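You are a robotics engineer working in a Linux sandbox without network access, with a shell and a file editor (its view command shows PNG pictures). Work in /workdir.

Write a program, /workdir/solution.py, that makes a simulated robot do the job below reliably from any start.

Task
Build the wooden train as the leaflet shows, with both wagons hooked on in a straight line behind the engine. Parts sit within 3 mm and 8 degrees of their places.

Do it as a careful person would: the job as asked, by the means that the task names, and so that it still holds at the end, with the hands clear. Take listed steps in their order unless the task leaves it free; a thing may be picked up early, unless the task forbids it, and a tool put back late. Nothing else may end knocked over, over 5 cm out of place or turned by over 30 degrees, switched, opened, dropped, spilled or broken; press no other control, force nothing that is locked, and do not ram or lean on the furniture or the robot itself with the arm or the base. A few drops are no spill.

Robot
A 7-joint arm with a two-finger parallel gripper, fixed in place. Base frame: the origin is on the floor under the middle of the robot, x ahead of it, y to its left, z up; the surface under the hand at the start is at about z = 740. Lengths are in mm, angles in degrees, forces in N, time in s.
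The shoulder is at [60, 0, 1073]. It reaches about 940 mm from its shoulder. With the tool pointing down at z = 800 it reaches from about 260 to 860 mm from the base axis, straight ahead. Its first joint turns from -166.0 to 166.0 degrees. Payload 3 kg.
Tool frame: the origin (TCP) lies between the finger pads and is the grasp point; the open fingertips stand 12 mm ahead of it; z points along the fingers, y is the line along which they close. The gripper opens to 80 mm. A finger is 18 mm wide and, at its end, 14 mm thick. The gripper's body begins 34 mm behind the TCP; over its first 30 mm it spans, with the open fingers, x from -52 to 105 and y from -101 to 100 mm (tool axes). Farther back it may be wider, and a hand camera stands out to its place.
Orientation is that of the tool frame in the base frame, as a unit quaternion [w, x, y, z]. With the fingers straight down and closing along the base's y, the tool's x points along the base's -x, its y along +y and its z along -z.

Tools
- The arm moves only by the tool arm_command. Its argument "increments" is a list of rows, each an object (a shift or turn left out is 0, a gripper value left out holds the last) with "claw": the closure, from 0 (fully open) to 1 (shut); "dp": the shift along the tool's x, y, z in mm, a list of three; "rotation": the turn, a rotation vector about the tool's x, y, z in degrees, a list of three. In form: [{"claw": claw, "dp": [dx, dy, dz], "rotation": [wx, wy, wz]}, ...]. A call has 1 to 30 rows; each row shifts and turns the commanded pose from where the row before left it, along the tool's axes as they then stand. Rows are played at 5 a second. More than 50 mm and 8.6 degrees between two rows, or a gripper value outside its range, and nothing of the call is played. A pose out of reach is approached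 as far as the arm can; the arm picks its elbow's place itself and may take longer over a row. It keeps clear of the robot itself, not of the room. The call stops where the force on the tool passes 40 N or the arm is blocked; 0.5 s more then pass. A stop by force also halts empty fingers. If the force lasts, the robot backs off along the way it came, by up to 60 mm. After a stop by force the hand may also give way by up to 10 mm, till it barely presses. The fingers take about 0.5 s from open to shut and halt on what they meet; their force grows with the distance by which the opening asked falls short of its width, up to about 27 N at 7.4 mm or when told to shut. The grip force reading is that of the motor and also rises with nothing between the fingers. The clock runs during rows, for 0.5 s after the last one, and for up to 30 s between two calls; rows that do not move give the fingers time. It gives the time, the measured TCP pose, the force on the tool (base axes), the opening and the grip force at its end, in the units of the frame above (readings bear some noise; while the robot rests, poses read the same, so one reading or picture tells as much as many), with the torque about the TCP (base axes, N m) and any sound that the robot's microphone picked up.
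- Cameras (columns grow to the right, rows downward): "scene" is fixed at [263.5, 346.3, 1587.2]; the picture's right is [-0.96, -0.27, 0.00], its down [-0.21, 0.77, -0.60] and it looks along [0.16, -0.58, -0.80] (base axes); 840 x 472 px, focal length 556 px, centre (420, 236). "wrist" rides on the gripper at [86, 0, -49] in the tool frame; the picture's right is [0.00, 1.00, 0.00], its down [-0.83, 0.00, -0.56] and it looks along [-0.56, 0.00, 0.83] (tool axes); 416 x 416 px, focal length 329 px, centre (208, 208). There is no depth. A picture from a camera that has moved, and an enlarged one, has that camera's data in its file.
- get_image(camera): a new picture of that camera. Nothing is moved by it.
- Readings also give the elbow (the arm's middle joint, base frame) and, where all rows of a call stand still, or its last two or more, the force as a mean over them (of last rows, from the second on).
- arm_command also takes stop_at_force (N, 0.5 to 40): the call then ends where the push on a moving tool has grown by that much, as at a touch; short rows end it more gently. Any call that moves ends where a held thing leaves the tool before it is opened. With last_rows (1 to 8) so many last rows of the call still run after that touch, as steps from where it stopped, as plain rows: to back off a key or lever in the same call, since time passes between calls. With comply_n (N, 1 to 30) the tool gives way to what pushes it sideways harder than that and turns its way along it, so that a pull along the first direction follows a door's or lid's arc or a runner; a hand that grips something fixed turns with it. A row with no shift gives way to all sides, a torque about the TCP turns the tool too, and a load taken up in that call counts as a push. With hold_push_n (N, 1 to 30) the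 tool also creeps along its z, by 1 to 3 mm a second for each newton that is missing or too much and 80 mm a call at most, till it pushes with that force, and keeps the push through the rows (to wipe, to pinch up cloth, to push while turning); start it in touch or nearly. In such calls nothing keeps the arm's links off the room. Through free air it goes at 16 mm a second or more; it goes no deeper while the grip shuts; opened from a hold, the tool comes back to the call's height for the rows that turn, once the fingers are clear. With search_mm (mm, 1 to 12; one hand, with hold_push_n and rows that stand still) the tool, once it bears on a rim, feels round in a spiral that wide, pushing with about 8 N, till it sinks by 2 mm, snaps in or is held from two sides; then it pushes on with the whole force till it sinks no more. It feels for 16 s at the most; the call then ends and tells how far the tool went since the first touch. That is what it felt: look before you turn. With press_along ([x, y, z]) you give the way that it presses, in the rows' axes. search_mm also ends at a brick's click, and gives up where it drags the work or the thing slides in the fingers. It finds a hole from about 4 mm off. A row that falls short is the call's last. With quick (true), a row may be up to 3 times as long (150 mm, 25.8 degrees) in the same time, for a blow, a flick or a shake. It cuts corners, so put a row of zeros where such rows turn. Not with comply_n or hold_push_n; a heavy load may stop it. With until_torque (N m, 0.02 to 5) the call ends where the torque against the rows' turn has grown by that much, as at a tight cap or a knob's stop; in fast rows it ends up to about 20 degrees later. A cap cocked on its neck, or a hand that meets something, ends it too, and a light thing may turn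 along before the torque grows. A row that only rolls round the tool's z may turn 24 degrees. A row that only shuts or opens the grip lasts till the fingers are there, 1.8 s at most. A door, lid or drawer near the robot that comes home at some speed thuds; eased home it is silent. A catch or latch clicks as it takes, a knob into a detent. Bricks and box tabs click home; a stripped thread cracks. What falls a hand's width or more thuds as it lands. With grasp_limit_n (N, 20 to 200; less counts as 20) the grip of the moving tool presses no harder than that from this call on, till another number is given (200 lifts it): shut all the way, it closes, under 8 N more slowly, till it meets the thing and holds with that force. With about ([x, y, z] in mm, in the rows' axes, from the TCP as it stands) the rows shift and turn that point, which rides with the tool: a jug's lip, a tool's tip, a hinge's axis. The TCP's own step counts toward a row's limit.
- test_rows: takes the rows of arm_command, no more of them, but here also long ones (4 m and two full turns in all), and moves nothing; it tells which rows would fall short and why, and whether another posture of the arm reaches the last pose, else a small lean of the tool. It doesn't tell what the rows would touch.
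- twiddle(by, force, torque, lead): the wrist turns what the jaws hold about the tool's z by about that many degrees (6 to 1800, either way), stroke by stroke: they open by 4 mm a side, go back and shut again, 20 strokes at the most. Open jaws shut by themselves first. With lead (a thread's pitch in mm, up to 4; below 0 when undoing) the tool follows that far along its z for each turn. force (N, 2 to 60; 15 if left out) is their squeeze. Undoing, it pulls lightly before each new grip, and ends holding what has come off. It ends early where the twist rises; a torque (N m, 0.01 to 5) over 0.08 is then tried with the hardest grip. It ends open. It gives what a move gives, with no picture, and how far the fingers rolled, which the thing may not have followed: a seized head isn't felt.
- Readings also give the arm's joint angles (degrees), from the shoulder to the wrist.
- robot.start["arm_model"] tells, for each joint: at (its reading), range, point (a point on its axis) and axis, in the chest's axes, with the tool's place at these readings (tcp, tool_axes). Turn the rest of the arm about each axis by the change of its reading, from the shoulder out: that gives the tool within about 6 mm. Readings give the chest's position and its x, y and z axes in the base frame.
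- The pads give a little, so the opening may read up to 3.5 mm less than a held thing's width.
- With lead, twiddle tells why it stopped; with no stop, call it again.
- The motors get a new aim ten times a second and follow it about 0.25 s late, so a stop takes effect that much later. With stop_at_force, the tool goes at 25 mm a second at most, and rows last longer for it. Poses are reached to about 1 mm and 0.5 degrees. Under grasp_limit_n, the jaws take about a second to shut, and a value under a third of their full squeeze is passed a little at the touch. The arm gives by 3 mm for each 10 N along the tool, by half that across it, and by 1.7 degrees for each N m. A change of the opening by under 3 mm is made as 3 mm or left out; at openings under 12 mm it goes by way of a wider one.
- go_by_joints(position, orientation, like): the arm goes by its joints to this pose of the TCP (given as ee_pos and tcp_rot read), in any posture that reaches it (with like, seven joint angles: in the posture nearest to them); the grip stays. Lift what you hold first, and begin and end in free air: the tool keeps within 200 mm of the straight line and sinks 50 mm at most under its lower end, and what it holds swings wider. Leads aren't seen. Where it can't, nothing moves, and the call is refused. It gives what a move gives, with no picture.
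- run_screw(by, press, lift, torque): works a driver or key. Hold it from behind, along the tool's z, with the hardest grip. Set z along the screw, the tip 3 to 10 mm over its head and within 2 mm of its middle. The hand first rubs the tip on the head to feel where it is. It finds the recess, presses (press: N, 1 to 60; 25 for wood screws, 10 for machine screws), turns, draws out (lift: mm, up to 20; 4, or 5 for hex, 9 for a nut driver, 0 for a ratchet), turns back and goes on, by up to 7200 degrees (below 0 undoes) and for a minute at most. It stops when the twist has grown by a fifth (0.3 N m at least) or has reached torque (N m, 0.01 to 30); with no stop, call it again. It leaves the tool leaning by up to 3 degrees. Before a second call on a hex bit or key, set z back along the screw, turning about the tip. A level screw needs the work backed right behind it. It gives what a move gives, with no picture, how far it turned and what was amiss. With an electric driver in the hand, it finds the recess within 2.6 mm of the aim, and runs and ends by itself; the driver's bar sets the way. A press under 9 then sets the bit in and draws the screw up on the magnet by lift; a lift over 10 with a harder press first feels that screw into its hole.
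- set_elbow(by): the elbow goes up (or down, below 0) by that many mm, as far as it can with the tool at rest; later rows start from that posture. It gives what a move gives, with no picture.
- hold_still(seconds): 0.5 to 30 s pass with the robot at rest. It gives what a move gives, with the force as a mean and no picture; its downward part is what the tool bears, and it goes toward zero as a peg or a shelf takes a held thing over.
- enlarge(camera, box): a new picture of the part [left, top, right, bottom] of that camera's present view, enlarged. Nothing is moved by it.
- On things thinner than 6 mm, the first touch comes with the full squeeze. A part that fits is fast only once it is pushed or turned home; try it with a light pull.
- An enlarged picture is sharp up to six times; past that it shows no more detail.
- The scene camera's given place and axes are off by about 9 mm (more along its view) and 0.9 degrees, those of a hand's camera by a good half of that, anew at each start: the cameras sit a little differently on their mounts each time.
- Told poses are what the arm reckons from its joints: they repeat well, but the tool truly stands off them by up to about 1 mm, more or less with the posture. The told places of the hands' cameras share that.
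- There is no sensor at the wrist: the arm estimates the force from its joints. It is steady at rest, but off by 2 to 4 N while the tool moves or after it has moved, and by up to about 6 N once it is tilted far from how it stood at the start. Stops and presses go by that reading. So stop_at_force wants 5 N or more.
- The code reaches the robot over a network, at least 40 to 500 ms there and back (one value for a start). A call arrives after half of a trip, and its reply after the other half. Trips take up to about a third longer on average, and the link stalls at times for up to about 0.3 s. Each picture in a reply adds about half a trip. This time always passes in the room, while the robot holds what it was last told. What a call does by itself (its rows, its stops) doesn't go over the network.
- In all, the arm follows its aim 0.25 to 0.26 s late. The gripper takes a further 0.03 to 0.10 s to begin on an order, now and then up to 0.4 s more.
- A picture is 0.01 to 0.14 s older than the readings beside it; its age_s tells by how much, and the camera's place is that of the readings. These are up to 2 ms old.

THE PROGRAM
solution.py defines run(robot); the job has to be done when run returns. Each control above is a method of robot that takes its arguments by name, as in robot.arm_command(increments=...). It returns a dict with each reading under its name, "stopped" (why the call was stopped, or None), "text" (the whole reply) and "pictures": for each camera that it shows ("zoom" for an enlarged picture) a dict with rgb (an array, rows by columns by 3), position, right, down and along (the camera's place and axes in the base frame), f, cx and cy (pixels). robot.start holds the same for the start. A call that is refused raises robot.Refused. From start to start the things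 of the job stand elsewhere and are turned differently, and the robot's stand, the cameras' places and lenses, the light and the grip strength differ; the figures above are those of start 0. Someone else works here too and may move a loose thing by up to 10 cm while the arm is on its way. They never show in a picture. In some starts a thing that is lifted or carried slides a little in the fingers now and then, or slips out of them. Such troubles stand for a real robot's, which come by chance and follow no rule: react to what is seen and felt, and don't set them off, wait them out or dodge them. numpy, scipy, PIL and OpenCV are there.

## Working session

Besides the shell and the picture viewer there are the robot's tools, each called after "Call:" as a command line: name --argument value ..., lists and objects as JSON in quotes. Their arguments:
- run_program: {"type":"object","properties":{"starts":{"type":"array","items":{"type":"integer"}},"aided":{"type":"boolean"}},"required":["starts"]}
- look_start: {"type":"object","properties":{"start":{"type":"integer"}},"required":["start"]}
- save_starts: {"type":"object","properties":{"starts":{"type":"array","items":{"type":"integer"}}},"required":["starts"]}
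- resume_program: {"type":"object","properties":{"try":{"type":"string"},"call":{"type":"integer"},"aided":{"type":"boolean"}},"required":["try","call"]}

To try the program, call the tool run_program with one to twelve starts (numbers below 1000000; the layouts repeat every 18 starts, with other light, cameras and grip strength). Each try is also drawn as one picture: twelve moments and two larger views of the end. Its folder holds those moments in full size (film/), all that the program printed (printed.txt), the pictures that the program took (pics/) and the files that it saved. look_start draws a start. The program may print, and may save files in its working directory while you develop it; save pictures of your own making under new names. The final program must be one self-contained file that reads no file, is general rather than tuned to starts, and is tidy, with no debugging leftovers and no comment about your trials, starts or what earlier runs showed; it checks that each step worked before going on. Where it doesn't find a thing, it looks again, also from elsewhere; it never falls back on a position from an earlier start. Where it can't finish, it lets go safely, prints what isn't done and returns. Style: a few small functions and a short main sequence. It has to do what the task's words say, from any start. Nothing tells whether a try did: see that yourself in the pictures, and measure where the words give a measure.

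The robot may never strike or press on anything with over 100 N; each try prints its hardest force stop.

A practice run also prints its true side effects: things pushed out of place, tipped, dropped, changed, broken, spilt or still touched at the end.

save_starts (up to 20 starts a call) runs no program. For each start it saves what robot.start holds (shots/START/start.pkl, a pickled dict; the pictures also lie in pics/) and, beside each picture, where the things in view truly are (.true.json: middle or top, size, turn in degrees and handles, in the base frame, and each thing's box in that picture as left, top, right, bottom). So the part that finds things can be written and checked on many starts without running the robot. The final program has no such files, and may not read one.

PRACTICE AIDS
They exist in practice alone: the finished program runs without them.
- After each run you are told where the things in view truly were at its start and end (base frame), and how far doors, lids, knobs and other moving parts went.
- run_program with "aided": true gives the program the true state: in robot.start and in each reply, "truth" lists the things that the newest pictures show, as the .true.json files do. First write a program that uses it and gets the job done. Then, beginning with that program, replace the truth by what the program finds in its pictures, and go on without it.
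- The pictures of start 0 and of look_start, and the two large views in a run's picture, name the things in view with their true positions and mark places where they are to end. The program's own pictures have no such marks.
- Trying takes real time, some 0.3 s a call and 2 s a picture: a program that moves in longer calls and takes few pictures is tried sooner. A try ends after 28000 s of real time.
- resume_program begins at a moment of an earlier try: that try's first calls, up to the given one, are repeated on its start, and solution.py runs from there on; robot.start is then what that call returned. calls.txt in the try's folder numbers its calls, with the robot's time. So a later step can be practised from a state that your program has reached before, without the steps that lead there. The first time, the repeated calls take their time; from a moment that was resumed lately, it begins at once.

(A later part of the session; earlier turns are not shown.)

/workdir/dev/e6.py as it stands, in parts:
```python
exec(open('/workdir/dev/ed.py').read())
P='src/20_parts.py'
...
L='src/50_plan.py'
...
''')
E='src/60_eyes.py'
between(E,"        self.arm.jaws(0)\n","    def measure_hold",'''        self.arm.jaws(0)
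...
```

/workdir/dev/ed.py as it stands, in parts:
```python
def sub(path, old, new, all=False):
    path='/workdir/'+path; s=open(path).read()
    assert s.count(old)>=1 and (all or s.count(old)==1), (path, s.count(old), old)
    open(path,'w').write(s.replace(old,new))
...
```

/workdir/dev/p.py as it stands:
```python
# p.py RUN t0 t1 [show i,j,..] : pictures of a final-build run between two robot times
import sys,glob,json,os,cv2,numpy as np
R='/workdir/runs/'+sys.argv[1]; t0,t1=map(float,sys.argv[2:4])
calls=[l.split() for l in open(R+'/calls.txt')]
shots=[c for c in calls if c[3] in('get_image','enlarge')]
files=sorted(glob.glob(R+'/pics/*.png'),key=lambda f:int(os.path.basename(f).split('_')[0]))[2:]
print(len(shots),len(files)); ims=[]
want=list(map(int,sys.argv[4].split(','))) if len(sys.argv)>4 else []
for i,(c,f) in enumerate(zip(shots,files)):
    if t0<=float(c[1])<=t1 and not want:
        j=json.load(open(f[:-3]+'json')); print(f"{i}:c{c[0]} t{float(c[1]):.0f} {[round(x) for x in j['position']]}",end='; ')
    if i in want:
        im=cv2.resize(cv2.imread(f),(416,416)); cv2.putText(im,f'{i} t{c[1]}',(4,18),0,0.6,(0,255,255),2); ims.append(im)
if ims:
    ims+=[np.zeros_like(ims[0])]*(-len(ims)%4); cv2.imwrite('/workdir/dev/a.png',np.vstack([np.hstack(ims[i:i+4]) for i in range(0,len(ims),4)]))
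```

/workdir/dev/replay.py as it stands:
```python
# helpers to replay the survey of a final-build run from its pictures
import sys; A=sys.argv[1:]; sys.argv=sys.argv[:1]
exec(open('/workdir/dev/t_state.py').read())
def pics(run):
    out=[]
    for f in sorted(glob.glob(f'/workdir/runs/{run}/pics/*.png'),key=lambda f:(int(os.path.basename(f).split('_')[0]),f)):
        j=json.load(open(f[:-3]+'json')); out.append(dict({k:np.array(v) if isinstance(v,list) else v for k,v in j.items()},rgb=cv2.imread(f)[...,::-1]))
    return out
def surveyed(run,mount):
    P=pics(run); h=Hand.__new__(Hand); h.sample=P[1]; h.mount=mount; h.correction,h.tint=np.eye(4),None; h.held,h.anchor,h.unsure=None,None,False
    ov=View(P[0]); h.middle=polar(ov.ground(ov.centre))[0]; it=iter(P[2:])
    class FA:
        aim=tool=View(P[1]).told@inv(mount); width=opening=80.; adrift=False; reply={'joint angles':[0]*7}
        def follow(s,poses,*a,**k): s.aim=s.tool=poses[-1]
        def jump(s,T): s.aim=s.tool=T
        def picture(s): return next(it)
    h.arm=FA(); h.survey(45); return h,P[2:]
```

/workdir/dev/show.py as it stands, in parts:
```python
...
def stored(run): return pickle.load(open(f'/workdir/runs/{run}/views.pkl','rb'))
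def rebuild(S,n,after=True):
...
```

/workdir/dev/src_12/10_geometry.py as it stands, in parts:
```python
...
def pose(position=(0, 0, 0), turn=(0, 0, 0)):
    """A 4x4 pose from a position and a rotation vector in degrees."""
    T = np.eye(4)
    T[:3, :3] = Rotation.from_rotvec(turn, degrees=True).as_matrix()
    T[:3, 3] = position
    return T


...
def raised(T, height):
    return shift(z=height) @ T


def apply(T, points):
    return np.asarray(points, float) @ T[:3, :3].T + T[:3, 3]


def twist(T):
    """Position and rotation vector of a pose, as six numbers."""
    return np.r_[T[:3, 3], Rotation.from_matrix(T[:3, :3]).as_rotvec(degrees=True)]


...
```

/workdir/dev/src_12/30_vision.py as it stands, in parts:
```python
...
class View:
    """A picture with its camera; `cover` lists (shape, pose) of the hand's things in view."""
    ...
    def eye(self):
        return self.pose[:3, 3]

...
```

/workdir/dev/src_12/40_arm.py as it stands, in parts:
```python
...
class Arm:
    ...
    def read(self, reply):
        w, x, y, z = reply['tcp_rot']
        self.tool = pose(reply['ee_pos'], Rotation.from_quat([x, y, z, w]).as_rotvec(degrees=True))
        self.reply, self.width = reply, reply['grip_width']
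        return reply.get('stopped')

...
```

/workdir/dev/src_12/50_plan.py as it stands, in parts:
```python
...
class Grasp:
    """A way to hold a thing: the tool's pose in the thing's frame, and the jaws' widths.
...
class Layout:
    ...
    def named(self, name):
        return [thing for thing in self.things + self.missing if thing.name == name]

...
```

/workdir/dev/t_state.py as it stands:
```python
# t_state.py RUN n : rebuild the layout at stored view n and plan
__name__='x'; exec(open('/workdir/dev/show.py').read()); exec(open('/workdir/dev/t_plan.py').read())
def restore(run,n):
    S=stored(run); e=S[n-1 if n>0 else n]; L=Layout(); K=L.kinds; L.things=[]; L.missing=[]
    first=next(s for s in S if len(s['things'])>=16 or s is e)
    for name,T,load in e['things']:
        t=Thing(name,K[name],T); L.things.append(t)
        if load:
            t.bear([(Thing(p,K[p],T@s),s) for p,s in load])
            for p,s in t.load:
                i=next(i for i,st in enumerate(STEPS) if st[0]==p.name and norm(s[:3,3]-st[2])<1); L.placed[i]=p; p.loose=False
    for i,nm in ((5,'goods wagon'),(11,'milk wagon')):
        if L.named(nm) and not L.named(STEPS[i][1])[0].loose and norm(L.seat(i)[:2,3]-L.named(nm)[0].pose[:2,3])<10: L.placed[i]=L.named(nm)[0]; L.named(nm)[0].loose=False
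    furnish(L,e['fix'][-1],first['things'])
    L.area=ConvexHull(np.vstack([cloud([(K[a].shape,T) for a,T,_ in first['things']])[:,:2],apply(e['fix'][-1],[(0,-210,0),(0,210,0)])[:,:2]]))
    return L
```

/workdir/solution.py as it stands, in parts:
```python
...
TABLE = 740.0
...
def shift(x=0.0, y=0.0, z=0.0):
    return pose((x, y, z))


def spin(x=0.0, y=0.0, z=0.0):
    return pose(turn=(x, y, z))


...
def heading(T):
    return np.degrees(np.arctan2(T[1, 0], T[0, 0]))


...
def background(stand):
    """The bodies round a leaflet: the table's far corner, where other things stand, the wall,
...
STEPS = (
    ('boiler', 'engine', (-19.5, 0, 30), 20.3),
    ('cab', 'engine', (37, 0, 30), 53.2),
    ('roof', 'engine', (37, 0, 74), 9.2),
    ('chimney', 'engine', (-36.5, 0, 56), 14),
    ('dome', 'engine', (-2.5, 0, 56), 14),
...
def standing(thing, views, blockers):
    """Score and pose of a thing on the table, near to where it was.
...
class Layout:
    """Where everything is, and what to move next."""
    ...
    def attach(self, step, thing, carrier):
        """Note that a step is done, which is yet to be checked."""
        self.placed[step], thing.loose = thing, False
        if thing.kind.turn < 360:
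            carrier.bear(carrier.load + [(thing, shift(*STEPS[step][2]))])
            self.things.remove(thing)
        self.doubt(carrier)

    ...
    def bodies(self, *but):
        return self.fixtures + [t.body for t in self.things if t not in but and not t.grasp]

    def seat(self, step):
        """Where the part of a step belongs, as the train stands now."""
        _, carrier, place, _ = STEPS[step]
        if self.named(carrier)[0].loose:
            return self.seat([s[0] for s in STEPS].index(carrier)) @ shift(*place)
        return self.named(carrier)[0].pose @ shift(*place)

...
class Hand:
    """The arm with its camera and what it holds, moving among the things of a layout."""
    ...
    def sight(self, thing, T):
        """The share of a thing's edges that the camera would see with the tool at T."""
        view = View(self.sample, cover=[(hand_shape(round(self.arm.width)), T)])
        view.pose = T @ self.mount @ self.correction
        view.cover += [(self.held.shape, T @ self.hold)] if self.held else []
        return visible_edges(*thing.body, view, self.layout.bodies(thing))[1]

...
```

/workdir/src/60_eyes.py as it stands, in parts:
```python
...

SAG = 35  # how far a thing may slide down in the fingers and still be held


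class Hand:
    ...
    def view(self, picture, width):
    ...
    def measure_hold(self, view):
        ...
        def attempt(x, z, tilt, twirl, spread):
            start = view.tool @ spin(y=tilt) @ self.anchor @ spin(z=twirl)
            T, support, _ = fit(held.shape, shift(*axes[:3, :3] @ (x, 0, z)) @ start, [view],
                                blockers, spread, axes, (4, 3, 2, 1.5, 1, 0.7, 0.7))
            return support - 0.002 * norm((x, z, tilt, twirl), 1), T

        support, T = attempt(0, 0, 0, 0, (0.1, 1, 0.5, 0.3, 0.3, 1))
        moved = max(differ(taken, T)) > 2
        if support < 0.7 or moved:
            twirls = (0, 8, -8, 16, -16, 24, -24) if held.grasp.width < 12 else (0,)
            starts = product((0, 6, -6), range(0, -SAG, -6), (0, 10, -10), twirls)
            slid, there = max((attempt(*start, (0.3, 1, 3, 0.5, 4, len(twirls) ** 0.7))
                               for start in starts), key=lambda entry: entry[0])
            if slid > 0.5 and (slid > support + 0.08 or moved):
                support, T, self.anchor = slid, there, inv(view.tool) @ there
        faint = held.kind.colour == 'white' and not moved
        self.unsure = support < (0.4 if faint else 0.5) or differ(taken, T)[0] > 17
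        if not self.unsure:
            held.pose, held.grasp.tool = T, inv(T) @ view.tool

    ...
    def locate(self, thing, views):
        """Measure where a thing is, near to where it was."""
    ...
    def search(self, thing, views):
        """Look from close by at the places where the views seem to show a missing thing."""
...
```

```bash
cd /workdir && cat > /tmp/r146.py <<'EOF'
exec(open('/workdir/dev/replay.py').read())
import pickle
from scipy.spatial.transform import Rotation as Ro
S=pickle.load(open('/workdir/shots/0/start.pkl','rb'))
T=np.eye(4); q=S['tcp_rot']; T[:3,:3]=Ro.from_quat([*q[1:],q[0]]).as_matrix(); T[:3,3]=S['ee_pos']
mount=inv(T)@View(S['pictures']['wrist']).told
h,Q=surveyed('100_start146',mount)
pickle.dump((h.correction,h.tint,mount),open('/tmp/h146.pkl','wb'))
K=h.layout.kinds; lamp=h.layout.named('lamp')[0]; print('lamp',lamp.pose[:3,3].round(1))
h.layout.things=[lamp]
vs=[h.view(Q[i],45) for i in (171,172)]
h.locate(lamp,vs); print('lamp',lamp.pose[:3,3].round(1))
tool=raised(View(Q[173]).told@inv(mount),-45)
print('tool',tool.round(2))
anchor=inv(tool)@lamp.pose; print('anchor',anchor[:3,3].round(1)); anchor[1,3]=0
lamp.grasp=Grasp(inv(anchor),19); h.held,h.anchor,h.grip=lamp,anchor.copy(),18; h.arm.width=18
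real=fit; log=[]
def fit(*a,**k):
    r=real(*a,**k); log.append(r[1]); return r
for i in range(173,185):
    log.clear(); v=h.view(Q[i],18); H=h.hold
    ax=H[:3,2]; print(i,'first',round(log[0],2) if log else None,'n',len(log),'best',round(max(log),2) if log else None,'foot',H[:3,3].round(1),'top',apply(H,(0,0,34)).round(1),'pitch',round(np.degrees(np.arctan2(ax[0],-ax[2])),1),h.unsure, 'toolz',v.tool[:3,2].round(2))
EOF
timeout 570 python3 /tmp/r146.py
```

```text
lamp [406.2 195.3 740. ]
lamp [405.2 195.  740.1]
tool [[ 8.4000e-01 -5.4000e-01  0.0000e+00  4.0416e+02]
 [-5.4000e-01 -8.4000e-01 -0.0000e+00  1.9543e+02]
 [ 0.0000e+00  0.0000e+00 -1.0000e+00  7.7816e+02]
 [ 0.0000e+00  0.0000e+00  0.0000e+00  1.0000e+00]]
anchor [ 1.  -0.2 38.1]
173 first 1.0 n 1 best 1.0 foot [ 0.9 -0.3 37.9] top [ 1.1 -0.3  3.9] pitch 0.4 False toolz [ 0. -0. -1.]
174 first 0.96 n 1 best 0.96 foot [ 0.9 -0.3 37.9] top [ 1.1 -0.3  3.9] pitch 0.3 False toolz [ 0.    0.01 -1.  ]
175 first 1.0 n 1 best 1.0 foot [ 1.  -0.4 37.9] top [ 1.1 -0.4  3.9] pitch 0.2 False toolz [-0.    0.01 -1.  ]
176 first 1.0 n 1 best 1.0 foot [ 1.  -0.4 37.8] top [ 1.1 -0.4  3.8] pitch 0.2 False toolz [ 0.08 -0.1  -0.99]
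177 first 0.93 n 1 best 0.93 foot [ 1.1 -0.5 37.8] top [ 1.1 -0.4  3.8] pitch 0.1 False toolz [ 0.08 -0.1  -0.99]
178 first 1.0 n 1 best 1.0 foot [ 1.  -0.5 37.9] top [ 1.1 -0.4  3.9] pitch 0.2 False toolz [ 0.09 -0.1  -0.99]
179 first 0.96 n 1 best 0.96 foot [ 1.  -0.6 37.8] top [ 1.1 -0.5  3.8] pitch 0.1 False toolz [ 0.09 -0.1  -0.99]
180 first 0.8 n 1 best 0.8 foot [ 1.1 -0.4 37.2] top [ 1.2 -0.4  3.2] pitch 0.1 False toolz [ 0.09 -0.1  -0.99]
181 first 0.78 n 1 best 0.78 foot [ 1.1 -0.4 37.5] top [ 1.1 -0.3  3.5] pitch 0.1 False toolz [ 0.09 -0.1  -0.99]
182 first 0.49 n 55 best 0.62 foot [-4.9  0.1 39. ] top [-5.4  0.2  5. ] pitch -0.9 False toolz [ 0.09 -0.1  -0.99]
183 first 0.62 n 55 best 0.71 foot [-4.8  0.5 39. ] top [-5.4  0.6  5. ] pitch -0.9 False toolz [ 0.09 -0.1  -0.99]
184 first 0.28 n 55 best 0.58 foot [-19.6   0.2  36.8] top [-10.2   0.5   4.1] pitch 16.1 False toolz [ 0.09 -0.1  -0.99]
```

```bash
cd /workdir && python3 dev/p.py 100_start146 0 0 134,135,136,140,141,154,163,170,186,192,193,194; sed -n '/^def propped/,/^def /p' solution.py
```

```text
524 524
def propped(T):
    """The pose of a wagon that stands at T, but with its eye on top of a pin."""
    return T @ pose((37, 0, 17), (0, 7, 0)) @ shift(-37, 0, -17)


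def standing(thing, views, blockers):
```

View /workdir/dev/a.png

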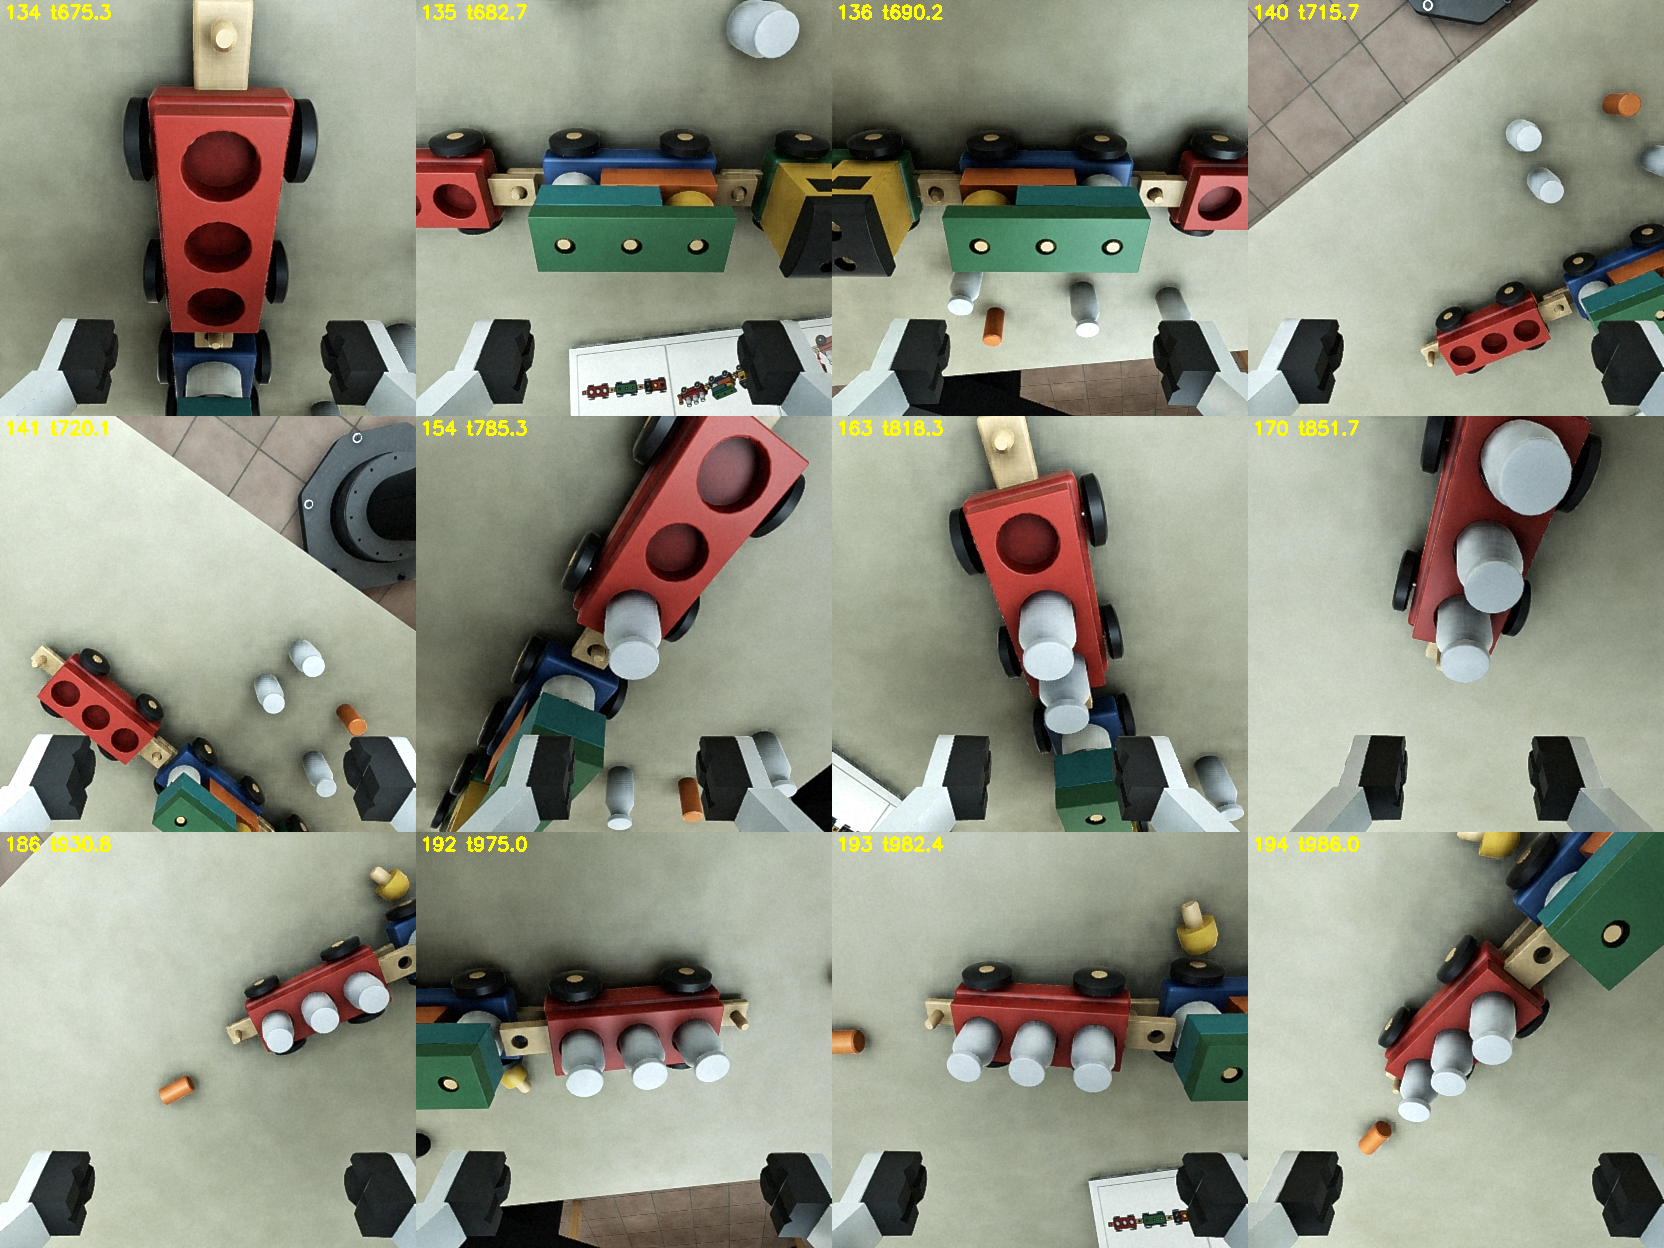

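```bash
cd /workdir && grep -n "standing(\|propped(\|\.locate(" solution.py; cat > /tmp/r146b.py <<'EOF'
exec(open('/workdir/dev/replay.py').read())
import pickle
P=pics('100_start146'); Q=P[2:]
h=Hand.__new__(Hand); h.sample=P[1]; h.correction,h.tint,h.mount=pickle.load(open('/tmp/h146.pkl','rb'))
h.held,h.anchor,h.unsure=None,None,False; h.layout=L=Layout(); L.fixtures[1:]=background(pose((850,450,TABLE),(0,0,45)))
class FA: width=opening=45.
h.arm=FA()
e=L.missing[0]; e.pose=pose((491,361,TABLE),(0,0,-55))@shift(-14); L.missing.remove(e); L.things.append(e); e.loose=False
for i,(name,carrier,place,_) in enumerate(STEPS[:-1]):
    t=next(m for m in L.missing if m.name==name); t.pose=L.seat(i); L.missing.remove(t); L.things.append(t); L.attach(i,t,L.named(carrier)[0])
m,=L.named('milk wagon'); g,=L.named('goods wagon')
for _ in range(2): h.locate(g,[h.view(Q[i],45) for i in (135,136,137)])
m.pose=L.seat(11); print('seat',m.pose[:3,3].round(1))
for i in (154,163,170):
    h.locate(m,[h.view(Q[i],45)]); print(i,m.pose[:3,3].round(1),round(heading(m.pose),1),m.pose[2,2].round(4))
lamp=L.named('lamp')[0]; A=shift(1,-0.3,37.9)@spin(y=180); lamp.grasp=Grasp(inv(A),19); h.held,h.anchor,h.grip=lamp,A,18; h.arm.width=18
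rf,ro=fit,overlap
def go(idx):
    global fit,overlap
    vs=[h.view(Q[i],18) for i in idx]; log=[]
    def fit(*a,**k): r=rf(*a,**k); log.append([(inv(m.pose)@r[0])[:3,3].round(1).tolist(),round(r[1],2)]); return r
    def overlap(*a,**k): r=ro(*a,**k); log[-1].append(round(r[0],2)); return r
    s,T=standing(m,vs,L.bodies(m)); fit,overlap=rf,ro
    print(idx,'sight',round(h.sight(m,vs[-1].tool),2),'score',round(s,2),'tilt',round(np.degrees(np.arccos(T[2,2])),1),log[0],log[-1],len(log)); return T
m.pose=go([174]); go([174,175]); go([178]); go([178,179]); go([181]); go([185]); 
EOF
timeout 570 python3 /tmp/r146b.py
```

```text
930:def propped(T):
935:def standing(thing, views, blockers):
945:        starts += [(propped(here), 0.1)] * (thing.name != 'engine')
965:                     for T in (wagon.pose, propped(wagon.pose)))
1864:            score, T = standing(thing, views, blockers)
1905:        self.locate(vehicle, views or [self.look()])
2074:            hand.locate(mark, views[:1] + views[1:][-1:])
2177:    hand.locate(thing, [hand.look()])
2201:        hand.locate(thing, [view])
2206:    hand.locate(carrier, [view])
2221:            hand.locate(move.thing, hand.close_up(move.thing, move.thing.pose[:3, 3]))
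seat [659.6 127.1 740.4]
154 [659.7 127.3 740.4] -54.6 1.0
163 [660.5 126.1 741.2] -54.5 1.0
170 [659.3 127.3 740.5] -54.4 1.0
[174] sight 0.62 score 0.85 tilt 0.1 [[1.5, 0.5, -0.1], np.float64(0.84), np.float64(0.86)] [[-1.7, 0.6, 4.0], np.float64(0.68), np.float64(0.84)] 8
[174, 175] sight 0.32 score 0.85 tilt 0.1 [[0.3, -0.0, 0.1], np.float64(0.79), np.float64(0.91)] [[-2.3, -0.0, 5.1], np.float64(0.62), np.float64(0.9)] 8
[178] sight 0.76 score 0.83 tilt 0.1 [[-2.3, -0.2, 0.2], np.float64(0.72), np.float64(0.85)] [[-3.8, -0.2, 3.2], np.float64(0.54), np.float64(0.82)] 8
[178, 179] sight 0.28 score 0.83 tilt 0.1 [[-2.6, -0.3, 0.2], np.float64(0.81), np.float64(0.86)] [[-4.3, -0.2, 3.7], np.float64(0.49), np.float64(0.81)] 8
[181] sight 0.78 score 0.71 tilt 0.0 [[-0.8, -0.7, 0.3], np.float64(0.52), np.float64(0.66)] [[-3.0, -0.5, 4.8], np.float64(0.46), np.float64(0.67)] 8
[185] sight 0.56 score 0.0 tilt 0.1 [[0.4, -0.4, 0.5], np.float64(0.24), np.float64(0.13)] [[-2.6, -0.4, 3.4], np.float64(0.22), np.float64(0.13)] 8
```

```bash
cd /workdir && sed '/^lamp=L.named/,$d' /tmp/r146b.py > /tmp/r146c.py && cat >> /tmp/r146c.py <<'EOF'
for i in (174,175,176,178,179):
    T=View(Q[i]).told@inv(h.mount); r=inv(m.pose)@T; print(i,'tcp in wagon',r[:3,3].round(1),'z',r[:3,2].round(3),'foot',apply(r,(1,0,38)).round(1))
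lamp=L.named('lamp')[0]; real=fit; log=[]
def fit(*a,**k):
    r=real(*a,**k); log.append(r[1]); return r
for dx,dz in product((-1,0,1,2,3),(-1.5,0,1.5)):
    A=shift(dx,0,38+dz)@spin(y=180); lamp.grasp=Grasp(inv(A),19); h.held,h.anchor,h.grip,h.unsure=lamp,A,18,False; h.arm.width=18
    out=[]
    for i in (173,174,175,176):
        log.clear(); h.view(Q[i],18); H=h.hold; ax=H[:3,2]
        out.append(f"{log[0] if log else -1:.2f}/{len(log)} ({H[0,3]:.1f},{H[2,3]:.1f}) p{np.degrees(np.arctan2(ax[0],-ax[2])):.1f}")
    print(dx,dz,' | '.join(out))
EOF
timeout 570 python3 /tmp/r146c.py
```

```text
seat [659.6 127.1 740.4]
154 [659.7 127.3 740.4] -54.6 1.0
163 [660.5 126.1 741.2] -54.5 1.0
170 [659.3 127.3 740.5] -54.4 1.0
174 tcp in wagon [ 77.   -0.8 147. ] z [-0.007  0.008 -1.   ] foot [ 77.8  -0.4 109. ]
175 tcp in wagon [78.3 -0.5 81.2] z [-0.007  0.008 -1.   ] foot [79.1 -0.2 43.2]
176 tcp in wagon [70.4 -0.9 77. ] z [ 0.129  0.014 -0.992] foot [76.3 -0.4 39.5]
178 tcp in wagon [ 35.8  -0.7 141.9] z [ 0.131  0.017 -0.991] foot [ 4.180e+01 -1.000e-01  1.044e+02]
179 tcp in wagon [67.3 -1.2 76.6] z [ 0.13   0.017 -0.991] foot [73.2 -0.5 39.1]
-1 -1.5 0.97/55 (-0.1,39.1) p-2.7 | 0.84/1 (-0.1,39.1) p-2.7 | 0.85/1 (0.0,39.0) p-2.8 | 0.82/1 (0.0,38.9) p-2.8
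-1 0 0.97/1 (-0.9,39.0) p-0.1 | 0.79/1 (-0.9,39.1) p-0.2 | 0.56/55 (2.7,35.3) p7.0 | 1.00/1 (2.6,35.3) p7.1
-1 1.5 0.99/1 (-0.9,39.1) p-0.2 | 0.81/1 (-0.9,39.2) p-0.2 | 0.58/55 (1.0,37.7) p0.9 | 1.00/1 (1.1,37.6) p0.8
0 -1.5 1.00/1 (0.1,38.5) p-0.1 | 0.91/1 (0.1,38.4) p-0.1 | 0.99/1 (0.1,38.4) p-0.1 | 0.73/55 (2.1,36.4) p3.6
0 0 1.00/1 (0.1,38.5) p-0.1 | 0.90/1 (0.1,38.5) p-0.1 | 0.93/1 (0.1,38.5) p-0.1 | 0.85/1 (0.1,38.4) p-0.1
0 1.5 1.00/1 (0.0,38.6) p-0.1 | 0.90/1 (0.0,38.6) p-0.1 | 0.96/1 (0.1,38.5) p-0.2 | 0.91/1 (0.2,38.4) p-0.2
1 -1.5 1.00/1 (0.9,37.9) p0.2 | 0.85/1 (1.1,37.3) p-0.1 | 1.00/1 (1.1,37.9) p-0.0 | 1.00/1 (0.9,37.9) p-0.0
1 0 1.00/1 (0.9,37.9) p0.2 | 0.96/1 (1.0,37.9) p0.1 | 1.00/1 (1.0,37.9) p-0.0 | 1.00/1 (1.0,37.8) p-0.0
1 1.5 1.00/1 (0.9,38.0) p0.1 | 0.96/1 (0.9,38.0) p0.1 | 1.00/1 (1.0,38.0) p-0.0 | 1.00/1 (1.2,37.8) p0.0
2 -1.5 0.79/1 (1.9,37.4) p0.1 | 0.87/1 (2.0,36.5) p0.1 | 0.94/1 (2.0,37.3) p0.1 | 0.97/1 (1.9,37.3) p0.1
2 0 0.77/1 (1.9,37.5) p0.1 | 0.76/1 (2.0,37.5) p0.0 | 0.94/1 (1.9,37.4) p0.1 | 0.91/1 (2.1,37.3) p0.0
2 1.5 0.75/55 (0.8,37.3) p3.6 | 0.97/1 (0.8,37.3) p3.6 | 0.99/1 (0.9,37.3) p3.4 | 0.97/1 (0.9,37.2) p3.4
3 -1.5 0.71/1 (3.0,36.9) p0.1 | 0.74/1 (3.0,36.9) p0.0 | 0.81/1 (3.0,36.8) p0.1 | 0.79/1 (2.9,36.8) p0.1
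3 0 0.69/55 (1.2,36.6) p5.4 | 0.99/1 (1.2,36.6) p5.4 | 1.00/1 (1.3,36.6) p5.3 | 0.97/1 (1.3,36.5) p5.3
3 1.5 0.68/55 (1.2,36.6) p5.4 | 0.99/1 (1.2,36.6) p5.4 | 1.00/1 (1.3,36.6) p5.2 | 0.97/1 (1.3,36.5) p5.2
```

```bash
cd /workdir && ls -t dev/*.py /tmp/*.py | head -12; grep -l "measure_hold" dev/*.py /tmp/*.py; f=$(grep -l "measure_hold" $(ls -t dev/t_*.py /tmp/*.py) | head -1); echo $f; head -50 $f; nproc
```

```text
/tmp/r146c.py
/tmp/r146b.py
/tmp/r146.py
/tmp/t_line.py
/tmp/r140.py
dev/ends.py
/tmp/t16.py
/tmp/t15.py
dev/resume_tail.py
/tmp/e5.py
/tmp/t14.py
/tmp/t13.py
dev/e6.py
dev/solution_072.py
dev/t_88.py
dev/tail.py
/tmp/t11.py
/tmp/t15.py
/tmp/t15.py
import sys,re; part=int(sys.argv[1]); sys.argv=sys.argv[:1]
exec(open('/workdir/dev/t_state.py').read())
cnt=0
for f in sorted(glob.glob('runs/08[5-9]_*/log.txt')+glob.glob('runs/091_*/log.txt'))[part::2]:
    run=f.split('/')[1]; ns=[(int(m[1]),'SLID' in l,float(m[2])) for l in open(f) for m in [re.search(r'hold v(\d+).*sup ([\d.]+)/.* n (\d+)',l)] if m and int(m[3])>1 and float(m[2])>0.47]
    if not ns: continue
    S=stored(run)
    for n,slid,sup in ns:
        view,B,H,e=rebuild(S,n,False); nx=S[min(n,len(S)-1)]
        if e['held']=='goods wagon' and n%3: continue
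        h=Hand.__new__(Hand); h.layout=type('L',(),dict(bodies=lambda s:B))(); h.held=Thing(e['held'],K[e['held']]); h.anchor=e['hold']; h.unsure=False; h.grip=e['width']
        h.arm=type('A',(),dict(width=e['width'],opening=0))(); h.held.grasp=Grasp(inv(e['hold']),e['width'])
        h.measure_hold(view); cnt+=1
        d=differ(h.hold,nx['hold']) if nx['held']==e['held'] else (0,0)
        if h.unsure or d[0]>2.5: print(run,n,e['held'],slid,sup,h.unsure,np.round(d,1),twist(inv(e['hold'])@h.anchor).round(1),flush=True)
print('checked',cnt)
2
```

```bash
cd /workdir && cat > /tmp/t17.py <<'EOF'
import sys,re; part=int(sys.argv[1]); sys.argv=sys.argv[:1]
exec(open('/workdir/dev/t_state.py').read())
cnt=0
for f in sorted(glob.glob('runs/08[0-9]_*/log.txt')+glob.glob('runs/091_*/log.txt'))[part::2]:
    run=f.split('/')[1]; ns=[int(m[1]) for l in open(f) for m in [re.search(r'hold v(\d+).*sup ([\d.]+)/.* n (\d+)',l)] if m and int(m[3])>1 and 'SLID' in l]
    if not ns: continue
    S=stored(run)
    for n in ns:
        view,B,H,e=rebuild(S,n,False)
        if e['held']=='goods wagon': continue
        sh=K[e['held']].shape; A=e['hold']; axes=spin(z=heading(spin(z=-90)@view.tool@spin(z=90)))
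        def att(x,z,tilt,spread):
            T,s,_=fit(sh,shift(*axes[:3,:3]@(x,0,z))@view.tool@spin(y=tilt)@A,[view],B,spread,axes,(4,3,2,1.5,1,.7,.7)); return s-0.002*norm((x,z,tilt),1),T
        def show(r):
            D=inv(view.tool)@r[1]@inv(A); return f"{r[0]:.2f} x{D[0,3]:.1f} z{D[2,3]:.1f} p{twist(D)[4]:.1f}"
        first=att(0,0,0,(0.1,1,0.5,0.3,0.3,1))
        wide=max((att(*s,(0.3,1,3,0.5,4,1)) for s in product((0,6,-6),range(0,-35,-6),(0,10,-10))),key=lambda r:r[0])
        plain=max((att(x,z,0,(0.3,1,3,0.3,0.3,1)) for x in (0,1,-1,2,-2,3,-3) for z in range(0,-35,-6)),key=lambda r:r[0])
        print(run[4:].replace('start',''),n,e['held'][:6],'|',f'{first[0]:.2f}','|',show(wide),'|',show(plain),flush=True)
EOF
(timeout 560 python3 /tmp/t17.py 0 > /tmp/o0 2>&1 & timeout 560 python3 /tmp/t17.py 1 > /tmp/o1 2>&1; wait); cat /tmp/o0 /tmp/o1 | sort -k3,3 | head -60
```

```text
102 23 boiler | 0.19 | 0.97 x-0.2 z5.8 p-0.2 | 0.97 x-0.2 z5.8 p-0.2
96 129 boiler | 0.74 | 1.00 x2.1 z-1.4 p-15.5 | 0.74 x1.1 z-1.4 p-0.0
96 141 boiler | 0.98 | 0.98 x-0.1 z3.6 p0.4 | 0.99 x-0.0 z3.5 p0.3
91 27 cab | 0.54 | 0.92 x-0.6 z-0.9 p-1.4 | 0.89 x-0.6 z-0.9 p-1.2
93 39 cab | 0.69 | 0.87 x1.1 z-0.2 p0.1 | 0.95 x1.3 z-0.0 p-0.1
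109 77 chimne | 0.73 | 0.73 x0.0 z0.0 p-0.2 | 0.74 x0.6 z-0.3 p-0.0
100 68 churn | 0.63 | 0.73 x-0.2 z0.9 p1.4 | 0.69 x2.3 z-1.0 p-0.6
101 69 churn | 0.56 | 0.68 x-6.0 z2.2 p13.9 | 0.59 x-0.1 z-0.4 p0.1
103 170 churn | 0.57 | 0.80 x-1.6 z3.1 p1.0 | 0.80 x-2.0 z3.4 p0.7
105 66 churn | 0.27 | 0.78 x-0.0 z4.1 p0.6 | 0.80 x0.8 z3.5 p-0.1
105 70 churn | 0.64 | 0.82 x-6.0 z2.6 p13.8 | 0.68 x-1.0 z1.1 p-0.0
107 150 churn | 0.71 | 0.83 x-6.2 z2.6 p12.7 | 0.78 x-0.9 z1.0 p0.0
108 162 churn | 0.63 | 0.76 x-1.0 z-0.1 p6.5 | 0.65 x0.9 z0.4 p-0.0
108 166 churn | 0.46 | 0.87 x-4.2 z2.6 p0.3 | 0.91 x-3.2 z2.1 p-0.3
110 64 churn | 0.68 | 0.87 x-6.0 z3.4 p13.6 | 0.72 x-1.2 z1.0 p0.7
112 180 churn | 0.58 | 0.76 x-6.2 z2.6 p12.6 | 0.61 x-0.9 z0.6 p0.5
113 148 churn | 0.68 | 0.90 x-6.3 z2.2 p12.7 | 0.71 x-0.0 z0.0 p0.1
114 161 churn | 0.70 | 0.94 x-6.3 z2.3 p12.1 | 0.76 x-0.3 z0.2 p-0.2
114 163 churn | 0.67 | 0.87 x-0.3 z1.2 p3.6 | 0.85 x2.1 z0.1 p0.0
90 16 churn | 0.56 | 0.79 x-0.8 z0.6 p-3.6 | 0.72 x-2.1 z1.6 p-0.5
90 268 churn | 0.60 | 0.79 x0.3 z0.3 p-3.0 | 0.66 x0.2 z-0.4 p-0.4
96 258 churn | 0.67 | 0.81 x-1.5 z2.8 p1.2 | 0.83 x-0.8 z2.2 p0.4
96 282 churn | 0.61 | 0.72 x-0.6 z0.6 p0.2 | 0.84 x-1.6 z1.6 p-0.1
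97 179 churn | 0.58 | 0.70 x-6.4 z2.5 p12.0 | 0.68 x-1.7 z1.0 p0.5
97 203 churn | 0.65 | 0.75 x-6.9 z3.7 p13.3 | 0.64 x0.2 z0.6 p0.3
97 204 churn | 0.34 | 0.64 x7.1 z1.9 p-13.5 | 0.47 x-2.1 z-0.3 p0.0
97 211 churn | 0.54 | 0.68 x-4.7 z3.1 p2.9 | 0.69 x-2.8 z1.7 p0.5
97 249 churn | 0.36 | 0.72 x-1.6 z5.2 p-6.4 | 0.64 x-4.6 z6.2 p-0.3
97 250 churn | 0.58 | 0.67 x-2.6 z1.7 p0.7 | 0.67 x-3.0 z1.8 p0.2
97 252 churn | 0.63 | 0.72 x-0.1 z-0.2 p1.4 | 0.73 x1.3 z-1.1 p0.2
98 283 churn | 0.57 | 0.80 x-1.3 z3.0 p0.6 | 0.77 x-1.4 z3.2 p0.4
101 52 dome | 0.56 | 0.87 x-1.4 z1.0 p-2.3 | 0.95 x-2.6 z1.4 p-0.0
103 63 dome | 0.62 | 0.88 x-1.8 z1.3 p-1.0 | 0.88 x-3.1 z2.0 p0.0
103 65 dome | 0.69 | 0.70 x-6.0 z4.8 p0.7 | 0.80 x2.9 z-2.7 p-0.1
105 138 dome | 1.00 | 1.00 x0.1 z0.8 p-2.2 | 1.00 x0.4 z0.0 p-0.1
105 53 dome | 0.91 | 0.93 x0.1 z2.8 p-0.8 | 0.94 x0.6 z2.4 p-0.1
110 51 dome | 0.61 | 0.89 x-1.8 z1.6 p-1.1 | 0.88 x-1.5 z1.2 p-0.1
110 53 dome | 0.69 | 0.92 x2.1 z-2.0 p0.5 | 0.97 x1.4 z-1.5 p-0.1
78 52 dome | 0.54 | 0.85 x-2.0 z1.9 p0.4 | 0.89 x-3.0 z2.4 p0.0
91 75 dome | 0.51 | 0.89 x-2.0 z1.9 p0.7 | 0.94 x-2.3 z2.0 p0.1
108 191 lamp | 0.67 | 0.97 x3.3 z-1.2 p-2.4 | 0.97 x1.2 z-0.5 p0.1
90 180 lamp | 0.69 | 0.97 x-4.4 z8.9 p-11.2 | 0.89 x-8.8 z4.4 p0.2
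90 199 lamp | 0.84 | 0.94 x1.6 z-0.2 p-4.4 | 0.96 x-1.8 z0.8 p0.1
90 223 lamp | 0.78 | 0.92 x2.7 z-1.2 p-7.4 | 0.83 x1.0 z-1.4 p-0.0
90 244 lamp | 0.96 | 1.00 x-1.0 z2.5 p2.8 | 1.00 x0.4 z2.2 p0.2
90 250 lamp | 1.00 | 1.00 x0.7 z2.6 p-1.2 | 1.00 x0.1 z2.8 p-0.1
90 74 lamp | 0.46 | 1.00 x0.4 z-0.3 p-4.0 | 0.99 x2.6 z-3.0 p-0.4
90 76 lamp | 0.09 | 1.00 x3.6 z-0.4 p-5.1 | 0.71 x7.3 z-4.2 p-0.3
90 85 lamp | 0.08 | 1.00 x-2.0 z6.0 p2.5 | 0.98 x-4.2 z8.3 p-0.0
97 187 lamp | 0.65 | 0.77 x4.2 z-1.6 p-4.8 | 0.82 x0.9 z-0.9 p-0.1
97 188 lamp | 0.70 | 0.88 x4.0 z-1.8 p-3.5 | 0.91 x2.2 z-1.2 p-0.0
97 344 lamp | 0.66 | 0.94 x0.9 z-0.0 p-2.5 | 0.76 x1.1 z-0.5 p-0.1
97 350 lamp | 0.43 | 0.97 x-0.6 z0.3 p3.3 | 0.78 x-2.6 z1.6 p0.2
106 78 orange | 0.64 | 0.96 x-1.0 z-0.5 p-1.2 | 0.95 x-1.3 z-0.2 p-0.9
109 149 orange | 0.16 | 0.93 x-0.2 z5.8 p-1.1 | 0.94 x-0.2 z5.6 p-0.6
115 101 orange | 0.63 | 0.96 x-1.0 z0.6 p-1.1 | 0.97 x-1.1 z0.7 p-0.8
97 101 orange | 0.56 | 1.00 x-1.4 z0.2 p-0.1 | 1.00 x-1.4 z0.2 p-0.0
97 102 orange | 0.95 | 0.94 x0.5 z3.0 p-0.5 | 0.94 x0.5 z3.0 p-0.3
109 177 plank | 0.92 | 0.99 x-1.2 z1.0 p2.3 | 0.96 x-1.5 z1.0 p1.7
114 138 plank | 0.97 | 0.97 x-0.4 z4.6 p0.1 | 0.99 x-0.2 z4.5 p0.1
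```

```bash
cd /workdir && cp -r src dev/src_13 && python3 - <<'EOF'
exec(open('/workdir/dev/ed.py').read())
p='src/60_eyes.py'
sub(p,'''SAG = 35  # how far a thing may slide down in the fingers and still be held
''','''SAG = 35  # how far a thing may slide down in the fingers and still be held
SLIP_COST = (0.02, 0, 0.002, 0, 0.01, 0.002)  # per mm and degree: a slide is likelier than a swivel
''')
sub(p,'''            return support - 0.002 * norm((x, z, tilt, twirl), 1), T
''','''            return support - np.abs(twist(inv(view.tool) @ T @ inv(self.anchor))) @ SLIP_COST, T
''')
sub(p,'''            starts = product((0, 6, -6), range(0, -SAG, -6), (0, 10, -10), twirls)
            slid, there = max((attempt(*start, (0.3, 1, 3, 0.5, 4, len(twirls) ** 0.7))
                               for start in starts), key=lambda entry: entry[0])
''','''            slips = chain(product((0, 1.5, -1.5, 3, -3), [0], [0.3]),
                          product((0, 6, -6), (0, 10, -10), [4]))
            fits = [attempt(x, z, tilt, twirl, (0.3, 1, 3, 0.5, swivel, len(twirls) ** 0.7))
                    for (x, tilt, swivel), z, twirl in product(slips, range(0, -SAG, -6), twirls)]
            slid, there = max(fits, key=lambda entry: entry[0])
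''')
EOF
dev/build.sh final; awk 'length>100' solution.py; sed -n '/^def twist/,/^def /p' solution.py | head -5; timeout 280 python3 /tmp/r146c.py | tail -15 | cut -c1-130
```

```text
def twist(T):
    """Position and rotation vector of a pose, as six numbers."""
    return np.r_[T[:3, 3], Rotation.from_matrix(T[:3, :3]).as_rotvec(degrees=True)]


-1 -1.5 0.97/85 (-0.5,38.9) p-0.2 | 0.87/1 (-0.4,38.9) p-0.3 | 0.75/1 (-0.4,38.8) p-0.3 | 0.73/1 (-0.4,38.7) p-0.3
-1 0 0.97/1 (-0.9,39.0) p-0.1 | 0.79/1 (-0.9,39.1) p-0.2 | 0.56/85 (0.8,38.1) p-0.1 | 1.00/1 (0.8,38.0) p-0.1
-1 1.5 0.99/1 (-0.9,39.1) p-0.2 | 0.81/1 (-0.9,39.2) p-0.2 | 0.58/85 (0.7,38.1) p-0.1 | 1.00/1 (0.8,38.0) p-0.1
0 -1.5 1.00/1 (0.1,38.5) p-0.1 | 0.91/1 (0.1,38.4) p-0.1 | 0.99/1 (0.1,38.4) p-0.1 | 0.73/85 (1.3,37.6) p0.0
0 0 1.00/1 (0.1,38.5) p-0.1 | 0.90/1 (0.1,38.5) p-0.1 | 0.93/1 (0.1,38.5) p-0.1 | 0.85/1 (0.1,38.4) p-0.1
0 1.5 1.00/1 (0.0,38.6) p-0.1 | 0.90/1 (0.0,38.6) p-0.1 | 0.96/1 (0.1,38.5) p-0.2 | 0.91/1 (0.2,38.4) p-0.2
1 -1.5 1.00/1 (0.9,37.9) p0.2 | 0.85/1 (1.1,37.3) p-0.1 | 1.00/1 (1.1,37.9) p-0.0 | 1.00/1 (0.9,37.9) p-0.0
1 0 1.00/1 (0.9,37.9) p0.2 | 0.96/1 (1.0,37.9) p0.1 | 1.00/1 (1.0,37.9) p-0.0 | 1.00/1 (1.0,37.8) p-0.0
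1 1.5 1.00/1 (0.9,38.0) p0.1 | 0.96/1 (0.9,38.0) p0.1 | 1.00/1 (1.0,38.0) p-0.0 | 1.00/1 (1.2,37.8) p0.0
2 -1.5 0.79/1 (1.9,37.4) p0.1 | 0.87/1 (2.0,36.5) p0.1 | 0.94/1 (2.0,37.3) p0.1 | 0.97/1 (1.9,37.3) p0.1
2 0 0.77/1 (1.9,37.5) p0.1 | 0.76/1 (2.0,37.5) p0.0 | 0.94/1 (1.9,37.4) p0.1 | 0.91/1 (2.1,37.3) p0.0
2 1.5 0.75/85 (1.4,37.7) p0.2 | 0.85/1 (1.4,37.7) p0.3 | 1.00/1 (1.4,37.7) p0.2 | 1.00/1 (1.4,37.6) p0.2
3 -1.5 0.71/1 (3.0,36.9) p0.1 | 0.74/1 (3.0,36.9) p0.0 | 0.81/1 (3.0,36.8) p0.1 | 0.79/1 (2.9,36.8) p0.1
3 0 0.69/85 (0.9,37.9) p0.2 | 0.96/1 (0.9,37.9) p0.3 | 1.00/1 (1.0,37.9) p0.2 | 1.00/1 (1.0,37.8) p0.2
3 1.5 0.68/85 (0.9,37.9) p0.2 | 0.96/1 (0.9,37.9) p0.3 | 1.00/1 (1.0,37.9) p0.1 | 1.00/1 (1.0,37.8) p0.2
```

```bash
cd /workdir && head -c 600 dev/show.py | head -5; sed -i 's/print(run,n,e\[.held.\],slid,sup,h.unsure,np.round(d,1),twist(inv(e\[.hold.\])@h.anchor).round(1),flush=True)/print(run[-3:],n,e["held"],slid,h.unsure,np.round(d,1),twist(h.hold@inv(e["hold"]))[[0,2,4,5]].round(1),flush=True)/; s/if h.unsure or d\[0\]>2.5:/if h.unsure or d[0]>2.5 or d[1]>4:/' /tmp/t15.py; (timeout 570 python3 /tmp/t15.py 0 > /tmp/o0 2>&1 & timeout 570 python3 /tmp/t15.py 1 > /tmp/o1 2>&1; wait); cat /tmp/o0 /tmp/o1
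```

```text
# show.py RUN n1 n2 ... : overlays of stored views (model as it was at the NEXT stored view)
exec(open('/workdir/dev/load.py').read())
K=catalogue(); LEAF=leaflet()
def stored(run): return pickle.load(open(f'/workdir/runs/{run}/views.pkl','rb'))
def rebuild(S,n,after=True):
105 70 churn True False [ 2.2 14. ] [-0.  0.  0.  0.]
107 150 churn True False [ 1.8 12.4] [-0.   0.1 -0.1  0. ]
109 211 churn False False [2.6 1.2] [-2.5  1.4  0.6  0.2]
111 123 yellow ring True True [ 3.6 21.4] [ 0. -0. -0.  0.]
111 124 yellow ring True True [ 7.3 15.7] [-0.  0.  0.  0.]
111 125 yellow ring True False [3.5 3.9] [ 4.5  0.9  0.  -0.6]
113 148 churn True False [ 1.7 12.6] [-0.   0.   0.1 -0. ]
checked 57
t95 63 white ring True False [3.4 5.8] [-2.7  2.4  0.1 -0. ]
t97 76 white ring True False [3.  2.5] [-2.8  2.8  0.1  0. ]
t97 179 churn True False [ 2.1 12. ] [-0.  -0.2 -0.  -0.2]
t97 187 lamp True False [0.9 4.8] [ 1.4 -1.1 -0.1 -0. ]
t97 203 churn True False [ 2.2 13. ] [-0.1  0.7  0.3  0.6]
t97 204 churn True True [ 1.5 13.5] [-0.  0.  0. -0.]
t97 250 churn True False [2.7 1.2] [ 0.  -0.1 -0.2 -0.1]
101 69 churn True False [ 2.  13.8] [-0.  -0.4  0.1 -0. ]
103 65 dome True False [2.8 0.7] [-0.  -0.1 -0.1 -0.1]
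108 162 churn True False [2.9 6.4] [0.  1.  0.1 0.2]
110 64 churn True False [4.4 8.6] [ 0.1 -1.3  5.   0. ]
112 180 churn True False [ 1.9 12.5] [-0.   0.   0.1  0.2]
114 102 white ring True False [2.9 3.8] [-0.   0.1 -0.1  0. ]
114 161 churn True False [4.5 9.3] [ 0.9 -2.4  2.8 -0. ]
checked 79
```

```bash
cd /workdir && python3 dev/p.py 096_start139 236 256; cat > solution.py <<'EOF'
def run(robot):
    for thing in robot.get_image(camera='wrist')['truth']:
        if any(w in str(thing) for w in ("'orange tail lamp", "'milk wagon'", "steam dome", "boiler block")):
            print({k: v for k, v in thing.items() if k not in ('box', 'size', 'handles')})
EOF
```

```text
277 277
51:c128 t237 [406, 608, 847]; 52:c130 t238 [404, 603, 847]; 53:c134 t244 [404, 601, 859]; 54:c136 t249 [599, 355, 959]; 55:c138 t252 [599, 354, 894]; 56:c140 t255 [599, 354, 886]; 
```

Call:
resume_program --try "100_start146" --call 449 --aided true

```text
start 146: the program ran to its end; ended at 881 s after 1 calls; force stops 0; side effects: ft lamp is still touched; picture: runs/101_start146/film.png
truly, at the start (base frame, mm): toy engine middle [491.0, 361.0, 787.0], turned -55.0 degrees; red boiler block middle [527.0, 486.0, 760.0], turned 176.0 degrees; black chimney middle [450.0, 596.0, 762.0], turned 71.0 degrees; yellow steam dome middle [279.0, 499.0, 757.0], turned -46.0 degrees; yellow cab block middle [215.0, 516.0, 762.0], turned 112.0 degrees; black cab roof middle [201.0, 317.0, 748.0], turned -25.0 degrees; goods wagon middle [866.0, 153.0, 788.0], turned -47.0 degrees; orange long block middle [398.0, 466.0, 751.0], turned 12.0 degrees; white round block middle [434.0, 81.0, 751.0], turned 116.0 degrees; teal long block middle [687.0, 268.0, 751.0],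 turned 91.0 degrees; yellow round block middle [604.0, 396.0, 751.0], turned -110.0 degrees; green plank middle [350.0, 322.0, 746.0], turned 121.0 degrees; milk wagon middle [684.0, -83.0, 767.0], turned -35.0 degrees; toy milk churn middle [448.0, 249.0, 763.0], turned 178.0 degrees; toy milk churn middle [597.0, 186.0, 763.0], turned -153.0 degrees; toy milk churn middle [624.0, 80.0, 763.0], turned 65.0 degrees
truly, at the end (base frame, mm): toy engine middle [489.0, 363.0, 787.0], turned -55.0 degrees; red boiler block middle [470.0, 391.0, 790.0], turned -55.0 degrees; black chimney middle [458.0, 404.0, 818.0], turned 58.0 degrees; yellow steam dome middle [479.0, 376.0, 813.0], turned -71.0 degrees; yellow cab block middle [503.0, 345.0, 792.0], turned 125.0 degrees; black cab roof middle [503.0, 345.0, 821.0], turned -55.0 degrees; goods wagon middle [569.0, 251.0, 788.0], turned -55.0 degrees; milk wagon middle [660.0, 126.0, 767.0], turned -55.0 degrees; toy milk churn middle [682.0, 96.0, 793.0], turned 111.0 degrees; toy milk churn middle [660.0, 126.0, 793.0], turned -148.0 degrees; toy milk churn middle [638.0, 156.0, 793.0], turned 66.0 degrees; orange tail lamp middle [705.0, 63.0, 800.0], turned -166.0 degrees; milk wagon rear wheel middle [682.0, 95.0, 757.0], turned to 7.4 degrees (shut 0.0, open 360.0); milk wagon front wheel middle [639.0, 155.0, 757.0], turned to 5.0 degrees (shut 0.0, open 360.0); goods wagon rear wheel middle [591.0, 220.0, 757.0], turned to -2.3 degrees (shut 0.0, open 360.0); goods wagon front wheel middle [548.0, 281.0, 757.0], turned to -9.5 degrees (shut 0.0, open 360.0)
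truly, parts that move: milk wagon rear wheel turns from 0 (shut) to 360 (open) degrees: 7.4 at the start, 7.4 to 7.4 on the way, 7.4 at the end; milk wagon front wheel turns from 0 (shut) to 360 (open) degrees: 5 at the start, 5 to 5 on the way, 5 at the end; goods wagon rear wheel turns from 0 (shut) to 360 (open) degrees: -2.3 at the start, -2.3 to -2.3 on the way, -2.3 at the end; goods wagon front wheel turns from 0 (shut) to 360 (open) degrees: -9.5 at the start, -9.5 to -9.5 on the way, -9.5 at the end
{'name': 'red boiler block', 'centre': [470.0, 391.0, 790.0], 'yaw': -55.0, 'tilt': 0, 'foot_top_z': [770.0, 810.0]}
{'name': 'yellow steam dome', 'centre': [479.0, 376.0, 813.0], 'yaw': -71.0, 'tilt': 8, 'foot_top_z': [794.0, 831.0]}
{'name': 'milk wagon', 'centre': [660.0, 126.0, 767.0], 'yaw': -55.0, 'tilt': 0, 'foot_top_z': [752.0, 782.0]}
```

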